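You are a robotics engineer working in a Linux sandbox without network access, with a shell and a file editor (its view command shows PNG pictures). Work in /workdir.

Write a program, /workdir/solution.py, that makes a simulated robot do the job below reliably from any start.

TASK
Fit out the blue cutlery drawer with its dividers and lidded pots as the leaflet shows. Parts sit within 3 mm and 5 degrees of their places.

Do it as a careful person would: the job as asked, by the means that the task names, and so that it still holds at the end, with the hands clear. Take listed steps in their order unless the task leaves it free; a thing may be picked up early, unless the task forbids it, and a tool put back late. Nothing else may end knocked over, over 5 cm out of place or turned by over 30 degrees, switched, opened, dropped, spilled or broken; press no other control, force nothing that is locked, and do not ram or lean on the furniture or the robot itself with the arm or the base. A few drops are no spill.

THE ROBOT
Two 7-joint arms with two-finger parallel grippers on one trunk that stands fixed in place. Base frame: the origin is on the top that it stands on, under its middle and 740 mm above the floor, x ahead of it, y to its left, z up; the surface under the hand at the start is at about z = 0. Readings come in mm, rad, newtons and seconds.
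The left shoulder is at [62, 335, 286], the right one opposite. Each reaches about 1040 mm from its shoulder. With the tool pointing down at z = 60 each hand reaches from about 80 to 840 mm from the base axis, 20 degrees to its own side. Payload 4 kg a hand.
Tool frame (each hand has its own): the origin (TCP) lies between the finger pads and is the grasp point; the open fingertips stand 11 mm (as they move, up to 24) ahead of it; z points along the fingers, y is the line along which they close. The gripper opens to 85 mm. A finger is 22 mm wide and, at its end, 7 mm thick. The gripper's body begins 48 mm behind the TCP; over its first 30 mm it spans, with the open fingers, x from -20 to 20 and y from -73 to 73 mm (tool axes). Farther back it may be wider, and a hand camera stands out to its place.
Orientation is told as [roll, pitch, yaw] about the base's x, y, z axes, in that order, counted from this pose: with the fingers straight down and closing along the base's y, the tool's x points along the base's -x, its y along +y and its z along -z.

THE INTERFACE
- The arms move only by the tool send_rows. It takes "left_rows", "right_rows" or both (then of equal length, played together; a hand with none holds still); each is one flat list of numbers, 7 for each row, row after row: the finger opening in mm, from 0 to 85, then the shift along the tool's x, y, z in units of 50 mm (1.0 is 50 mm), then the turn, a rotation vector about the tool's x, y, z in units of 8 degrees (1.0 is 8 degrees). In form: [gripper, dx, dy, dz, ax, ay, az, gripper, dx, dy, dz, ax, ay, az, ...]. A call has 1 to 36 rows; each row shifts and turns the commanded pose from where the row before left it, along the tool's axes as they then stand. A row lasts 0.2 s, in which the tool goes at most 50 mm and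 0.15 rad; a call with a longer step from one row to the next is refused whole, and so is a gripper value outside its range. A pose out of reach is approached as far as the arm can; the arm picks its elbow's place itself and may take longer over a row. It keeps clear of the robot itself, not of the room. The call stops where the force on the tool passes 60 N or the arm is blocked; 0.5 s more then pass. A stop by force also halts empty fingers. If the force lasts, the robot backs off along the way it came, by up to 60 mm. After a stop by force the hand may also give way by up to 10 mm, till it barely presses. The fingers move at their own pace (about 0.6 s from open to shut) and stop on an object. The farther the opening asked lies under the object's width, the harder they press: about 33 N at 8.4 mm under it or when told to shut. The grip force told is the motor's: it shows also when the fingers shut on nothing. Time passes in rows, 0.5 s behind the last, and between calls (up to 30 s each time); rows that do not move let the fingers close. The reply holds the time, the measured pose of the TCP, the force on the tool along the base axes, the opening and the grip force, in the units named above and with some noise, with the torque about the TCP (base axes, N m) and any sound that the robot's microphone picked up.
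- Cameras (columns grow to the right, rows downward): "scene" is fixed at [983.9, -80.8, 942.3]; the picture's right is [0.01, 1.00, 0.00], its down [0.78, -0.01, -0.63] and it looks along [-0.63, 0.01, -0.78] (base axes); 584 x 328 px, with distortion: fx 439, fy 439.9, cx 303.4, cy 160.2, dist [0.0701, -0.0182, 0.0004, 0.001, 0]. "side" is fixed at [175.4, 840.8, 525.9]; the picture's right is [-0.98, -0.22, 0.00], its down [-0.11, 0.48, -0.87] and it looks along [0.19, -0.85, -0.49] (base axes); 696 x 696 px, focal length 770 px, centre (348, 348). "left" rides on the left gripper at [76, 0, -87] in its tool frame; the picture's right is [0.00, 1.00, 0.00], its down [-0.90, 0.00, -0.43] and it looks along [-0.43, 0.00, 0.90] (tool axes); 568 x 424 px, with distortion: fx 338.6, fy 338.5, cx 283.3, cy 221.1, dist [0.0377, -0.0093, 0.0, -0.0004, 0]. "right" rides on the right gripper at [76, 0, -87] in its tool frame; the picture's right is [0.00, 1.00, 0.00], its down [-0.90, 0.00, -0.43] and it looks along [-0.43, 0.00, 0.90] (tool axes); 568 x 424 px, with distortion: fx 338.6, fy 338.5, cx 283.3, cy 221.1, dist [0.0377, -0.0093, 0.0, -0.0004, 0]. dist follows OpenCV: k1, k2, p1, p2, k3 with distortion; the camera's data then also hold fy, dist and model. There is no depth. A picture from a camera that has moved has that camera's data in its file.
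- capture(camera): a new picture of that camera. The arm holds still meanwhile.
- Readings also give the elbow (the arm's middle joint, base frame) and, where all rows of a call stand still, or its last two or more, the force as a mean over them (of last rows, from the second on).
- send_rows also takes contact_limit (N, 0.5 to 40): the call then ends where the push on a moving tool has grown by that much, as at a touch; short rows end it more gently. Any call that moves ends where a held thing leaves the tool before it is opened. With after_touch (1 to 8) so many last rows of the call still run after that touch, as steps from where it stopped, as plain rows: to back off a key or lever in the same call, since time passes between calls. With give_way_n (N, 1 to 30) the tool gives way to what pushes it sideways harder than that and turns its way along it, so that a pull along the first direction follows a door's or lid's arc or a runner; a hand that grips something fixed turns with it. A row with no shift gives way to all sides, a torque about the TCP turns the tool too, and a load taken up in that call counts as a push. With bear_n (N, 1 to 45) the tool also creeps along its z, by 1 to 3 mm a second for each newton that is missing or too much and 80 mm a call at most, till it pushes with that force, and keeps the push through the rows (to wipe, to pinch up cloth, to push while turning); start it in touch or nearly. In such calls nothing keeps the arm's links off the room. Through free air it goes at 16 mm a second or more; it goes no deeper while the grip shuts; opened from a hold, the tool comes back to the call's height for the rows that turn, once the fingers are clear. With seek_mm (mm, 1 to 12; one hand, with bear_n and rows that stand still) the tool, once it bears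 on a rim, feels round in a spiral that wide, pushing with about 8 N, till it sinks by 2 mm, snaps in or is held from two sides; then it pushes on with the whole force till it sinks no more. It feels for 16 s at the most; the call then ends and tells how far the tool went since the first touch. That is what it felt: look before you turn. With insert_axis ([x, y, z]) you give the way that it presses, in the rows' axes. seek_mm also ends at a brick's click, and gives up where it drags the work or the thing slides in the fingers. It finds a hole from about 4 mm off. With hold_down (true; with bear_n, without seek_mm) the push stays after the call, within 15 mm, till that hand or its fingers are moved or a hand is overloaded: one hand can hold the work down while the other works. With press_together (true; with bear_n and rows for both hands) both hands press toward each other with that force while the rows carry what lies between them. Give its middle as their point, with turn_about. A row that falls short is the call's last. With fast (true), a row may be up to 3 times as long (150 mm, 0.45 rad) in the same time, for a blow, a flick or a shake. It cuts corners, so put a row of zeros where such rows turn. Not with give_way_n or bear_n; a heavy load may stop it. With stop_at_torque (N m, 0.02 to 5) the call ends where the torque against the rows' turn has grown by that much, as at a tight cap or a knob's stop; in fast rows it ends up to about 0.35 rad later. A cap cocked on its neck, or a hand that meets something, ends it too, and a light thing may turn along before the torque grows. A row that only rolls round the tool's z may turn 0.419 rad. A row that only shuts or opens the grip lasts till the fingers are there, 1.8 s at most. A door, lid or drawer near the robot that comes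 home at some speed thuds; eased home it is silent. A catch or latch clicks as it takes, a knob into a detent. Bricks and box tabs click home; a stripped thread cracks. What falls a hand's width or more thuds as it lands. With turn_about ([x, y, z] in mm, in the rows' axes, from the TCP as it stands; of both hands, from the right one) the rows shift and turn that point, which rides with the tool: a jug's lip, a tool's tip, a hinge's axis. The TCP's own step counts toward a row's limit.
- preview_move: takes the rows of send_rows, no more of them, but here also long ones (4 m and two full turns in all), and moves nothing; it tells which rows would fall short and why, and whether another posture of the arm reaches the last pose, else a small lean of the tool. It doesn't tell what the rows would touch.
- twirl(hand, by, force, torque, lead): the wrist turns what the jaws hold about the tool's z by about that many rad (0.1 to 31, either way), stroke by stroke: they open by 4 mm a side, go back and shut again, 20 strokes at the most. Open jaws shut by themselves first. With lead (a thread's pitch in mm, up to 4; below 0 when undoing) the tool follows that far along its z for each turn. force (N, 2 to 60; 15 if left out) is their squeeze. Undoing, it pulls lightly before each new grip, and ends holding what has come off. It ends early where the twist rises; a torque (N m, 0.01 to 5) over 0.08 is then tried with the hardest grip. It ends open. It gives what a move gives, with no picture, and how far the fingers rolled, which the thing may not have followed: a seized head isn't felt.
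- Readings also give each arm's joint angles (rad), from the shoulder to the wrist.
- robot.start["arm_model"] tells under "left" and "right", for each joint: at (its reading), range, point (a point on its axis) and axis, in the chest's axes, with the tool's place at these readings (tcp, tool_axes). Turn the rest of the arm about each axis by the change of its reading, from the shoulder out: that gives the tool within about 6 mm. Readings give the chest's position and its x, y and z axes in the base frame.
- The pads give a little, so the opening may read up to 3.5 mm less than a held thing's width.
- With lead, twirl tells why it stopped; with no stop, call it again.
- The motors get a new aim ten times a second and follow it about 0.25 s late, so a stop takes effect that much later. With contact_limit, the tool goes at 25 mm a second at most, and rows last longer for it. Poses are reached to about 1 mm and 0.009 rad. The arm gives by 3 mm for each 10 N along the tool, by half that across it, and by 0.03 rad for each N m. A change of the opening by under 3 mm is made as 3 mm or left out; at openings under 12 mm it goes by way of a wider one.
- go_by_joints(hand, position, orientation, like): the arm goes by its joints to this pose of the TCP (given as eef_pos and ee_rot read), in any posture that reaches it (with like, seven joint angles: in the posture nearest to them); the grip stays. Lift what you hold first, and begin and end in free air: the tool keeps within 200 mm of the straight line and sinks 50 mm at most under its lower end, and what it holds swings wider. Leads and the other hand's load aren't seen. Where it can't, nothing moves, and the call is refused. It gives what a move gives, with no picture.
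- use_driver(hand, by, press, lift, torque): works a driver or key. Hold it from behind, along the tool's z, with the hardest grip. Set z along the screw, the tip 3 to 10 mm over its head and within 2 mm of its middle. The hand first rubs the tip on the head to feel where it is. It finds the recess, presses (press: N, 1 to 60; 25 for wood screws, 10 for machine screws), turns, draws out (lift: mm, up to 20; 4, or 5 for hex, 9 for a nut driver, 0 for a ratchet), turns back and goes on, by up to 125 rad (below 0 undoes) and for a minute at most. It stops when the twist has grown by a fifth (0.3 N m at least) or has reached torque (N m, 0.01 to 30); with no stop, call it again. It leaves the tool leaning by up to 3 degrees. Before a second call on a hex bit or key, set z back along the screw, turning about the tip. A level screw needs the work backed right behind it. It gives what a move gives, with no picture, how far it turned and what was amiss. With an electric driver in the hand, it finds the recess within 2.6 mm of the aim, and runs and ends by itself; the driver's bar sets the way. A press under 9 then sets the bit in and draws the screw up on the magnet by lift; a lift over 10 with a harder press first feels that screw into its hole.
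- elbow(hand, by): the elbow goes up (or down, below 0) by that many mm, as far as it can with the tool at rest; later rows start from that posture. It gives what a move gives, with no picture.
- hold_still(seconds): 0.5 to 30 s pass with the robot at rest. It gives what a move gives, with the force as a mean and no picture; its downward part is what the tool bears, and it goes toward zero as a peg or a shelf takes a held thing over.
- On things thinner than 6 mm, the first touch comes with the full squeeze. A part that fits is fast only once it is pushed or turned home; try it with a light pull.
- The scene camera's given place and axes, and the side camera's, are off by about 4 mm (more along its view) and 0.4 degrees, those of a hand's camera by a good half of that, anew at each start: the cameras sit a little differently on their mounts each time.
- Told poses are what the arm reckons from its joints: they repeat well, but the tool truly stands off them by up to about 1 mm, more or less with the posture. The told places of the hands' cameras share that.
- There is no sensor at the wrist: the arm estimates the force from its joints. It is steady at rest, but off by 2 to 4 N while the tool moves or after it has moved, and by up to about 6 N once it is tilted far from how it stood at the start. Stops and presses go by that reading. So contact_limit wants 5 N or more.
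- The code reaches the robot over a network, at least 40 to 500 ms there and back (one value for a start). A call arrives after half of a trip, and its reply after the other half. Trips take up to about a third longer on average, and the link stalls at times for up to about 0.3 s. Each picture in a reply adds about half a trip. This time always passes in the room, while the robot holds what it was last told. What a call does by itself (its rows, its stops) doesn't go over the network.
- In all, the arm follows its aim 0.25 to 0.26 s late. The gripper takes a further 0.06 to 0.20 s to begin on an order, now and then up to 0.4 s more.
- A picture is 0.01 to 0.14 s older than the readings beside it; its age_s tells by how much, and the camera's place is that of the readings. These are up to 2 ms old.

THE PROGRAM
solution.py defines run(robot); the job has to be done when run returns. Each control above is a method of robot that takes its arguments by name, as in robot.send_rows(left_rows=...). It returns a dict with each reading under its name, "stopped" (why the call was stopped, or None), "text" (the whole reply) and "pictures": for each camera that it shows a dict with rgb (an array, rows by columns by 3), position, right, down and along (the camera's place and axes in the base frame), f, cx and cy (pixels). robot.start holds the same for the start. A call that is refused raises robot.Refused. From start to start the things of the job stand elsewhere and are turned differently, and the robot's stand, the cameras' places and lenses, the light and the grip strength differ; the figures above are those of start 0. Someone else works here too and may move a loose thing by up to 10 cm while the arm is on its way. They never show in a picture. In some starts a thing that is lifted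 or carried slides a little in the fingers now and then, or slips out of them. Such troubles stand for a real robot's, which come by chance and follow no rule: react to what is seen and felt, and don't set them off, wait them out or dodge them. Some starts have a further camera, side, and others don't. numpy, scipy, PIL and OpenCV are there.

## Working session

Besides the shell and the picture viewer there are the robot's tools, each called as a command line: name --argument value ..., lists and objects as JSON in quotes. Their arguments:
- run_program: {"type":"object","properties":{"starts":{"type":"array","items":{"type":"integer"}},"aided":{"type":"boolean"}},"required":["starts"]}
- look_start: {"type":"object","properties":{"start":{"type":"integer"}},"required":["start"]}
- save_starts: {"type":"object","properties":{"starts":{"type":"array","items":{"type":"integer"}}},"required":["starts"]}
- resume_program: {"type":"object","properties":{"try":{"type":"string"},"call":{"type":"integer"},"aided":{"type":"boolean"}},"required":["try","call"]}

Start 0 reads:
clock: 0.0
left_eef_pos: [368.4, 76.4, 341.9]
left_ee_rot: [0.0, 0.0, 0.0]
left_force: [0.0, 0.0, 0.0]
left_moment: [0.0, 0.0, 0.0]
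left_finger_gap: 85.2
left_finger_force: 0.0
left_joint angles: [0.473, 0.225, -0.272, 1.499, 0.061, 1.426, 2.395]
left_elbow: [145.0, 293.1, 696.0]
right_eef_pos: [402.7, -365.8, 314.6]
right_ee_rot: [0.0, 0.0, -0.011]
right_force: [0.0, 0.0, 0.0]
right_moment: [0.0, 0.0, 0.0]
right_finger_gap: 85.2
right_finger_force: 0.1
right_joint angles: [1.936, -0.67, 1.323, 1.759, 0.648, 1.574, 2.457]
right_elbow: [161.0, -565.9, 619.0]
chest position: [0.0, -0.0, 285.9]
chest axes: [[1.0, -0.0004, 0.0], [0.0004, 1.0, 0.0], [0.0, 0.0, 1.0]]
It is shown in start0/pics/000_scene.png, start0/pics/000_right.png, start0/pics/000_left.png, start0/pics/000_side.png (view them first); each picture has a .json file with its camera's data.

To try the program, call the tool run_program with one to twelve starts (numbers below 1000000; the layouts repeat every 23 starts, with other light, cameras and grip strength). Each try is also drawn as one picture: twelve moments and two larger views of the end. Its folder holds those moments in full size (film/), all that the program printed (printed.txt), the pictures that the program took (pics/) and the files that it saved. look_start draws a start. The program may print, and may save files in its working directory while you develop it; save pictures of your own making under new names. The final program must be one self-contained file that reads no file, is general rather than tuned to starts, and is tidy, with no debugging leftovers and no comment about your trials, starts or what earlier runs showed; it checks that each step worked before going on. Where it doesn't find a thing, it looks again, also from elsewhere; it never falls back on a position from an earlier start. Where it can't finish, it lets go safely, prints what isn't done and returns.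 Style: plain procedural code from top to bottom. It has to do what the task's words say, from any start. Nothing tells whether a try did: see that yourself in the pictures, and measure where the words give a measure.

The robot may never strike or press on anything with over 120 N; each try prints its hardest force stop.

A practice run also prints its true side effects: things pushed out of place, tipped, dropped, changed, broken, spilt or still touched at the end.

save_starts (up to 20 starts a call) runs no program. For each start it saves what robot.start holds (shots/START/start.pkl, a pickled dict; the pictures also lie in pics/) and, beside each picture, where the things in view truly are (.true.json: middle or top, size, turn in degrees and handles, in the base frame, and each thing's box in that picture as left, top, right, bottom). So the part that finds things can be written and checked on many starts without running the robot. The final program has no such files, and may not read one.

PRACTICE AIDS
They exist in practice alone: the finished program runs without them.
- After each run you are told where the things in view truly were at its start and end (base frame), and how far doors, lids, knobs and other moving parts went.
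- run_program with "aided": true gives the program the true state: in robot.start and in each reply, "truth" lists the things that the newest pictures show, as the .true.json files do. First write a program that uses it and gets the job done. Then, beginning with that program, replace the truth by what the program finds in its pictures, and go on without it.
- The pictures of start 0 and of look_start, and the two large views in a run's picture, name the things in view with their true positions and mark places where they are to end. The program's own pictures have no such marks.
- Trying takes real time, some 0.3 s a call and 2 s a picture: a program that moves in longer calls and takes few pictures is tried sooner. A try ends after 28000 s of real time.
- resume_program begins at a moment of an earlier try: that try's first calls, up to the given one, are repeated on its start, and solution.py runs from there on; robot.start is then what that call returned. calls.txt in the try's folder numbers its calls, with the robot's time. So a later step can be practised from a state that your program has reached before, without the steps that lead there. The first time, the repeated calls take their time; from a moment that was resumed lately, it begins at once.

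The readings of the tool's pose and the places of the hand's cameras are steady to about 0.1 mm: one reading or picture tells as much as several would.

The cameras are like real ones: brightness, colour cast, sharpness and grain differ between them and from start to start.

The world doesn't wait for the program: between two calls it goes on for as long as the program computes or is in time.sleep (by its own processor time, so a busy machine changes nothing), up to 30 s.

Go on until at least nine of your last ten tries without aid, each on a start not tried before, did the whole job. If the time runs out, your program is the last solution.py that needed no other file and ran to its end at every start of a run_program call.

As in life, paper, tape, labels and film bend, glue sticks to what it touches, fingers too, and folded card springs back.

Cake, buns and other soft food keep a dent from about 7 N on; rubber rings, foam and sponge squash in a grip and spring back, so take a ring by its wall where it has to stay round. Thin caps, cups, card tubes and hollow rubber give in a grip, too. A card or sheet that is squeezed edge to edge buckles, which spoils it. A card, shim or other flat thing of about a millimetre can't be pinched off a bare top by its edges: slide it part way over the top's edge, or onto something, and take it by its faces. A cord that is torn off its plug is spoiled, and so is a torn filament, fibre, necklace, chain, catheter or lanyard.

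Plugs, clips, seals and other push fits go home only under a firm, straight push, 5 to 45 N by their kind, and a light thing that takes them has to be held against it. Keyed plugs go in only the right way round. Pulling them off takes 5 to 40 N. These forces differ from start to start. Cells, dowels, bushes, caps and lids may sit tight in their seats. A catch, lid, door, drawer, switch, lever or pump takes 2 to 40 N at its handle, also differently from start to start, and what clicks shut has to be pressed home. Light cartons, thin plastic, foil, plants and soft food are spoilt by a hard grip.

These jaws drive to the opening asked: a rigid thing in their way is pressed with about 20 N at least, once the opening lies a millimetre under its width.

```bash
cd /workdir; ls -laR . | head -50; cat start0/pics/*.json | head -200; nproc; free -g
```

```text
.:
total 16
drwxr-xr-x  4 agent agent 4096 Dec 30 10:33 .
drwxr-xr-x 22 root  root  4096 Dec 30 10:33 ..
drwxr-xr-x  2 agent agent 4096 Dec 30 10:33 pics
drwxr-xr-x  3 agent agent 4096 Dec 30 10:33 start0

./pics:
total 8
drwxr-xr-x 2 agent agent 4096 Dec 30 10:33 .
drwxr-xr-x 4 agent agent 4096 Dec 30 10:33 ..

./start0:
total 12
drwxr-xr-x 3 agent agent 4096 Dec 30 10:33 .
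drwxr-xr-x 4 agent agent 4096 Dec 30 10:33 ..
drwxr-xr-x 2 agent agent 4096 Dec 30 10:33 pics

./start0/pics:
total 1640
drwxr-xr-x 2 agent agent   4096 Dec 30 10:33 .
drwxr-xr-x 3 agent agent   4096 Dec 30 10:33 ..
-rw-r--r-- 1 agent agent    269 Jan  1  1970 000_left.json
-rw-r--r-- 1 agent agent 311406 Jan  1  1970 000_left.png
-rw-r--r-- 1 agent agent    268 Jan  1  1970 000_right.json
-rw-r--r-- 1 agent agent 292893 Jan  1  1970 000_right.png
-rw-r--r-- 1 agent agent    270 Jan  1  1970 000_scene.json
-rw-r--r-- 1 agent agent 310067 Jan  1  1970 000_scene.png
-rw-r--r-- 1 agent agent    191 Jan  1  1970 000_side.json
-rw-r--r-- 1 agent agent 731260 Jan  1  1970 000_side.png
{"position": [293.5, 76.3, 428.6], "right": [0.0005, 1.0, -0.0003], "down": [0.9032, -0.0003, 0.4294], "along": [0.4294, -0.0005, -0.9032], "f": 338.6, "cx": 283.3, "cy": 221.1, "fy": 338.5, "dist": [0.0377, -0.0093, 0.0, -0.0004, 0], "model": "radial", "age_s": 0.025}{"position": [327.5, -365.8, 401.3], "right": [0.0093, 1.0, -0.001], "down": [0.903, -0.008, 0.4295], "along": [0.4295, -0.0049, -0.9031], "f": 338.6, "cx": 283.3, "cy": 221.1, "fy": 338.5, "dist": [0.0377, -0.0093, 0.0, -0.0004, 0], "model": "radial", "age_s": 0.033}{"position": [983.9, -80.8, 942.3], "right": [0.014, 0.9999, 0.0], "down": [0.7783, -0.0109, -0.6277], "along": [-0.6277, 0.0088, -0.7784], "f": 439.0, "cx": 303.4, "cy": 160.2, "fy": 439.9, "dist": [0.0701, -0.0182, 0.0004, 0.001, 0], "model": "radial", "age_s": 0.043}{"position": [175.4, 840.8, 525.9], "right": [-0.9756, -0.2196, 0.0], "down": [-0.1082, 0.481, -0.87], "along": [0.191, -0.8488, -0.493], "f": 769.6, "cx": 348.0, "cy": 348.0, "age_s": 0.037}2
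               total        used        free      shared  buff/cache   available
Mem:               3           0           3           0           0           3
Swap:              0           0           0
```

View /workdir/start0/pics/000_scene.png

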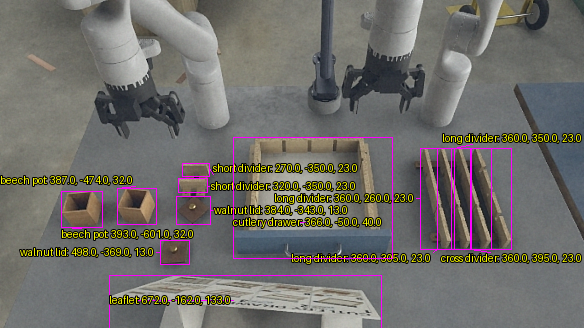

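View /workdir/start0/pics/000_right.png

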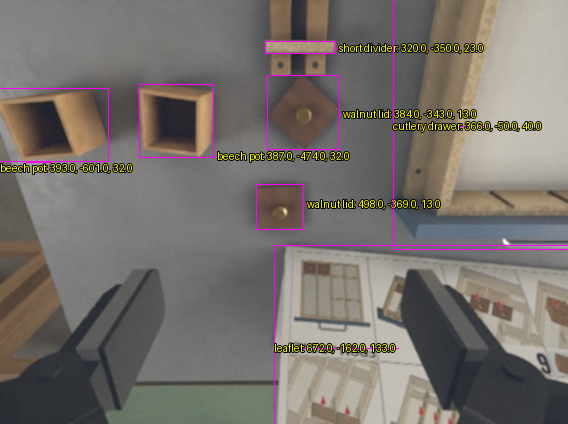

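View /workdir/start0/pics/000_left.png

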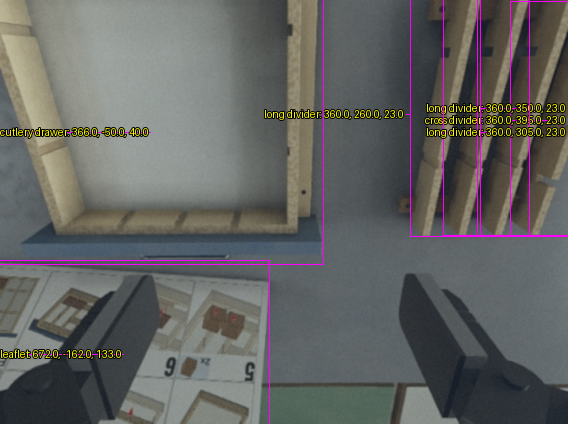

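View /workdir/start0/pics/000_side.png

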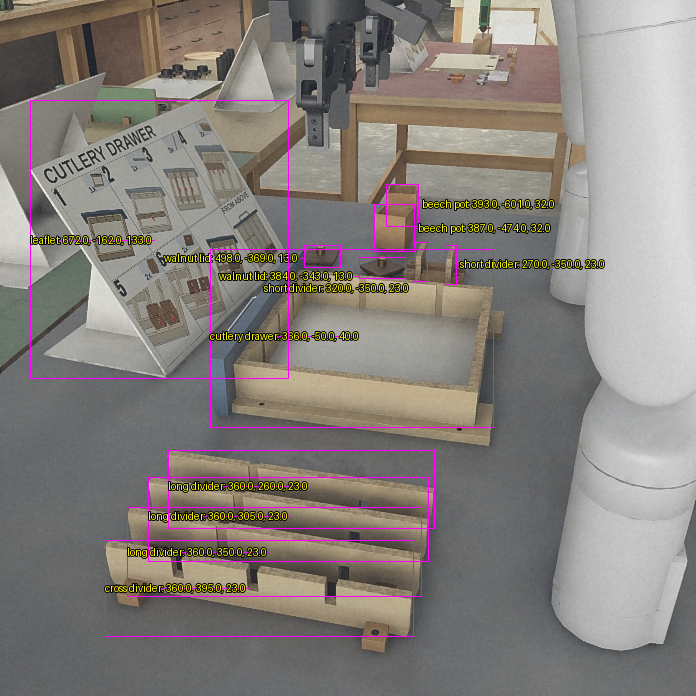

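save_starts --starts '[0,1,2,3,4,5,6,7,8,9,10,11]'

```text
shots/0: start.pkl, pics/000_scene.true.json, pics/000_right.true.json, pics/000_left.true.json, pics/000_side.true.json
shots/1: start.pkl, pics/000_scene.true.json, pics/000_right.true.json, pics/000_left.true.json, pics/000_side.true.json
shots/2: start.pkl, pics/000_scene.true.json, pics/000_right.true.json, pics/000_left.true.json, pics/000_side.true.json
shots/3: start.pkl, pics/000_scene.true.json, pics/000_right.true.json, pics/000_left.true.json, pics/000_side.true.json
shots/4: start.pkl, pics/000_scene.true.json, pics/000_right.true.json, pics/000_left.true.json, pics/000_side.true.json
shots/5: start.pkl, pics/000_scene.true.json, pics/000_right.true.json, pics/000_left.true.json, pics/000_side.true.json
shots/6: start.pkl, pics/000_scene.true.json, pics/000_right.true.json, pics/000_left.true.json, pics/000_side.true.json
shots/7: start.pkl, pics/000_scene.true.json, pics/000_right.true.json, pics/000_left.true.json, pics/000_side.true.json
shots/8: start.pkl, pics/000_scene.true.json, pics/000_right.true.json, pics/000_left.true.json, pics/000_side.true.json
shots/9: start.pkl, pics/000_scene.true.json, pics/000_right.true.json, pics/000_left.true.json, pics/000_side.true.json
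shots/10: start.pkl, pics/000_scene.true.json, pics/000_right.true.json, pics/000_left.true.json, pics/000_side.true.json
shots/11: start.pkl, pics/000_scene.true.json, pics/000_right.true.json, pics/000_left.true.json, pics/000_side.true.json
```

```bash
cd /workdir; ls -R shots/0 shots/1; cat shots/0/pics/000_scene.true.json; echo; python3 -c "
import pickle
d=pickle.load(open('shots/0/start.pkl','rb'))
for k,v in d.items():
    if k=='pictures':
        for c,p in v.items(): print(c,{a:(b if a!='rgb' else b.shape) for a,b in p.items()})
    else: print(k,':',v)
"; python3 --version; python3 -c "import cv2,scipy,numpy;print(cv2.__version__,scipy.__version__,numpy.__version__)"; pip list 2>/dev/null
```

```text
shots/0:
pics
start.pkl

shots/0/pics:
000_left.json
000_left.png
000_left.true.json
000_right.json
000_right.png
000_right.true.json
000_scene.json
000_scene.png
000_scene.true.json
000_side.json
000_side.png
000_side.true.json

shots/1:
pics
start.pkl

shots/1/pics:
000_left.json
000_left.png
000_left.true.json
000_right.json
000_right.png
000_right.true.json
000_scene.json
000_scene.png
000_scene.true.json
000_side.json
000_side.png
000_side.true.json
{"time_s": 0.0, "things": [{"name": "cross divider", "centre": [360.0, 395.0, 23.0], "size": [274.0, 9.0, 45.0], "yaw": 0.0, "tilt": 0, "foot_top_z": [0.0, 45.0], "box": [470, 148, 511, 249]}, {"name": "long divider", "centre": [360.0, 350.0, 23.0], "size": [276.0, 9.0, 45.0], "yaw": 180.0, "tilt": 0, "foot_top_z": [0.0, 45.0], "box": [454, 148, 491, 249]}, {"name": "long divider", "centre": [360.0, 305.0, 23.0], "size": [276.0, 9.0, 45.0], "yaw": 180.0, "tilt": 0, "foot_top_z": [0.0, 45.0], "box": [437, 148, 471, 249]}, {"name": "long divider", "centre": [360.0, 260.0, 23.0], "size": [276.0, 9.0, 45.0], "yaw":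 180.0, "tilt": 0, "foot_top_z": [0.0, 45.0], "box": [420, 148, 451, 249]}, {"name": "short divider", "centre": [270.0, -350.0, 23.0], "size": [64.0, 9.0, 45.0], "yaw": -90.0, "tilt": 0, "foot_top_z": [0.0, 45.0], "box": [182, 163, 209, 176]}, {"name": "beech pot", "centre": [393.0, -601.0, 32.0], "size": [57.0, 57.0, 64.0], "yaw": 95.0, "tilt": 0, "foot_top_z": [0.0, 64.0], "box": [61, 191, 102, 227]}, {"name": "walnut lid", "centre": [384.0, -343.0, 13.0], "size": [57.0, 57.0, 26.0], "yaw": 50.0, "tilt": 0, "foot_top_z": [0.0, 26.0], "box": [176, 196, 210, 224]}, {"name": "short divider", "centre": [320.0, -350.0, 23.0], "size": [64.0, 9.0, 45.0], "yaw": -90.0, "tilt": 0, "foot_top_z": [0.0, 45.0], "box": [178, 178, 207, 192]}, {"name": "beech pot", "centre": [387.0, -474.0, 32.0], "size": [57.0, 57.0, 64.0], "yaw": 83.0, "tilt": 0, "foot_top_z": [0.0, 64.0], "box": [117, 188, 156, 224]}, {"name": "walnut lid", "centre": [498.0, -369.0, 13.0], "size": [57.0, 57.0, 26.0], "yaw": 3.0, "tilt": 0, "foot_top_z": [0.0, 26.0], "box": [160, 240, 189, 264]}, {"name": "cutlery drawer", "centre": [366.0, -50.0, 40.0], "size": [348.0, 345.0, 80.0], "yaw": 90.0, "tilt": 0, "foot_top_z": [0.0, 80.0], "handles": [[530.0, -50.0, 45.0]], "box": [233, 137, 392, 258]}, {"name": "leaflet", "centre": [672.0, -162.0, 133.0], "size": [420.0, 193.0, 265.0], "yaw": -96.0, "tilt": 0, "foot_top_z": [0.0, 265.0], "box": [109, 275, 381, 331]}]}
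stopped : None
text : clock: 0.0
left_eef_pos: [368.4, 76.4, 341.9]
left_ee_rot: [0.0, 0.0, 0.0]
left_force: [0.0, 0.0, 0.0]
left_moment: [0.0, 0.0, 0.0]
left_finger_gap: 85.2
left_finger_force: 0.0
left_joint angles: [0.473, 0.225, -0.272, 1.499, 0.061, 1.426, 2.395]
left_elbow: [145.0, 293.1, 696.0]
right_eef_pos: [402.7, -365.8, 314.6]
right_ee_rot: [0.0, 0.0, -0.011]
right_force: [0.0, 0.0, 0.0]
right_moment: [0.0, 0.0, 0.0]
right_finger_gap: 85.2
right_finger_force: 0.1
right_joint angles: [1.936, -0.67, 1.323, 1.759, 0.648, 1.574, 2.457]
right_elbow: [161.0, -565.9, 619.0]
chest position: [0.0, -0.0, 285.9]
chest axes: [[1.0, -0.0004, 0.0], [0.0004, 1.0, 0.0], [0.0, 0.0, 1.0]]
clock : 0.0
left_eef_pos : [368.4, 76.4, 341.9]
left_ee_rot : [0.0, 0.0, 0.0]
left_force : [0.0, 0.0, 0.0]
left_moment : [0.0, 0.0, 0.0]
left_finger_gap : 85.2
left_finger_force : 0.0
left_joint angles : [0.473, 0.225, -0.272, 1.499, 0.061, 1.426, 2.395]
left_elbow : [145.0, 293.1, 696.0]
right_eef_pos : [402.7, -365.8, 314.6]
right_ee_rot : [0.0, 0.0, -0.011]
right_force : [0.0, 0.0, 0.0]
right_moment : [0.0, 0.0, 0.0]
right_finger_gap : 85.2
right_finger_force : 0.1
right_joint angles : [1.936, -0.67, 1.323, 1.759, 0.648, 1.574, 2.457]
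right_elbow : [161.0, -565.9, 619.0]
chest position : [0.0, -0.0, 285.9]
chest axes : [[1.0, -0.0004, 0.0], [0.0004, 1.0, 0.0], [0.0, 0.0, 1.0]]
scene {'position': array([983.9, -80.8, 942.3]), 'right': array([0.014 , 0.9999, 0.    ]), 'down': array([ 0.7783, -0.0109, -0.6277]), 'along': array([-0.6277,  0.0088, -0.7784]), 'f': 439.0, 'cx': 303.4, 'cy': 160.2, 'fy': 439.9, 'dist': array([ 0.0701, -0.0182,  0.0004,  0.001 ,  0.    ]), 'model': 'radial', 'age_s': 0.043, 'rgb': (328, 584, 3)}
right {'position': array([ 327.5, -365.8,  401.3]), 'right': array([ 0.0093,  1.    , -0.001 ]), 'down': array([ 0.903 , -0.008 ,  0.4295]), 'along': array([ 0.4295, -0.0049, -0.9031]), 'f': 338.6, 'cx': 283.3, 'cy': 221.1, 'fy': 338.5, 'dist': array([ 0.0377, -0.0093,  0.    , -0.0004,  0.    ]), 'model': 'radial', 'age_s': 0.033, 'rgb': (424, 568, 3)}
left {'position': array([293.5,  76.3, 428.6]), 'right': array([ 5.e-04,  1.e+00, -3.e-04]), 'down': array([ 9.032e-01, -3.000e-04,  4.294e-01]), 'along': array([ 4.294e-01, -5.000e-04, -9.032e-01]), 'f': 338.6, 'cx': 283.3, 'cy': 221.1, 'fy': 338.5, 'dist': array([ 0.0377, -0.0093,  0.    , -0.0004,  0.    ]), 'model': 'radial', 'age_s': 0.025, 'rgb': (424, 568, 3)}
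side {'position': array([175.4, 840.8, 525.9]), 'right': array([-0.9756, -0.2196,  0.    ]), 'down': array([-0.1082,  0.481 , -0.87  ]), 'along': array([ 0.191 , -0.8488, -0.493 ]), 'f': 769.6, 'cx': 348.0, 'cy': 348.0, 'age_s': 0.037, 'rgb': (696, 696, 3)}
arm_model : {'left': {'at': [0.47281, 0.22515, -0.27227, 1.49854, 0.06074, 1.42646, 2.39459], 'range': [[-3.05433, 3.05433], [-2.19911, 2.19911], [-3.05433, 3.05433], [0.03491, 2.53073], [-3.05433, 3.05433], [-2.04204, 2.04204], [-3.05433, 3.05433]], 'point': [[60.0, 330.0, -128.3], [62.4, 334.8, 0.0], [107.2, 319.1, 205.1], [144.7, 293.0, 410.6], [291.7, 148.1, 380.9], [368.5, 76.7, 365.7], [368.3, 76.6, 198.2]], 'axis': [[0.0, 0.0, -1.0], [0.4554, 0.8903, 0.0], [0.1987, -0.1017, 0.9748], [0.672, 0.7381, -0.06], [0.7258, -0.6726, -0.1441], [0.6797, 0.7335, 0.0], [-0.0001, 0.0001, -1.0]], 'slides': [False, False, False, False, False, False, False], 'tcp': [368.3, 76.6, 56.2], 'tool_axes': [[-1.0, 0.0003, 0.0001], [0.0003, 1.0, 0.0001], [-0.0001, 0.0001, -1.0]]}, 'right': {'at': [1.93505, -0.67073, 1.32261, 1.75929, 0.64699, 1.57411, 2.45742], 'range': [[-3.05433, 3.05433], [-2.19911, 2.19911], [-3.05433, 3.05433], [0.03491, 2.53073], [-3.05433, 3.05433], [-2.04204, 2.04204], [-3.05433, 3.05433]], 'point': [[60.0, -330.0, -128.3], [65.0, -328.1, 0.0], [117.6, -448.0, 164.8], [161.0, -566.2, 333.5], [320.5, -432.1, 338.0], [403.2, -365.7, 338.3], [403.1, -365.7, 170.8]], 'axis': [[0.0, 0.0, 1.0], [-0.9344, -0.3563, 0.0], [-0.2215, 0.5808, -0.7833], [-0.5, 0.622, 0.6026], [-0.7809, -0.6247, -0.0031], [-0.6247, 0.7809, -0.0004], [-0.0001, 0.0004, 1.0]], 'slides': [False, False, False, False, False, False, False], 'tcp': [403.1, -365.7, 28.8], 'tool_axes': [[-1.0, 0.0094, -0.0001], [0.0094, 1.0, -0.0004], [0.0001, -0.0004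, -1.0]]}}
Python 3.13.15
4.12.0 1.16.1 2.3.5
```

save_starts --starts '[12,13,14,15,16,17,18,19,20,21,22]'

```text
shots/12: start.pkl, pics/000_scene.true.json, pics/000_right.true.json, pics/000_left.true.json, pics/000_side.true.json
shots/13: start.pkl, pics/000_scene.true.json, pics/000_right.true.json, pics/000_left.true.json, pics/000_side.true.json
shots/14: start.pkl, pics/000_scene.true.json, pics/000_right.true.json, pics/000_left.true.json, pics/000_side.true.json
shots/15: start.pkl, pics/000_scene.true.json, pics/000_right.true.json, pics/000_left.true.json, pics/000_side.true.json
shots/16: start.pkl, pics/000_scene.true.json, pics/000_right.true.json, pics/000_left.true.json, pics/000_side.true.json
shots/17: start.pkl, pics/000_scene.true.json, pics/000_right.true.json, pics/000_left.true.json, pics/000_side.true.json
shots/18: start.pkl, pics/000_scene.true.json, pics/000_right.true.json, pics/000_left.true.json, pics/000_side.true.json
shots/19: start.pkl, pics/000_scene.true.json, pics/000_right.true.json, pics/000_left.true.json, pics/000_side.true.json
shots/20: start.pkl, pics/000_scene.true.json, pics/000_right.true.json, pics/000_left.true.json, pics/000_side.true.json
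shots/21: start.pkl, pics/000_scene.true.json, pics/000_right.true.json, pics/000_left.true.json, pics/000_side.true.json
shots/22: start.pkl, pics/000_scene.true.json, pics/000_right.true.json, pics/000_left.true.json, pics/000_side.true.json
```

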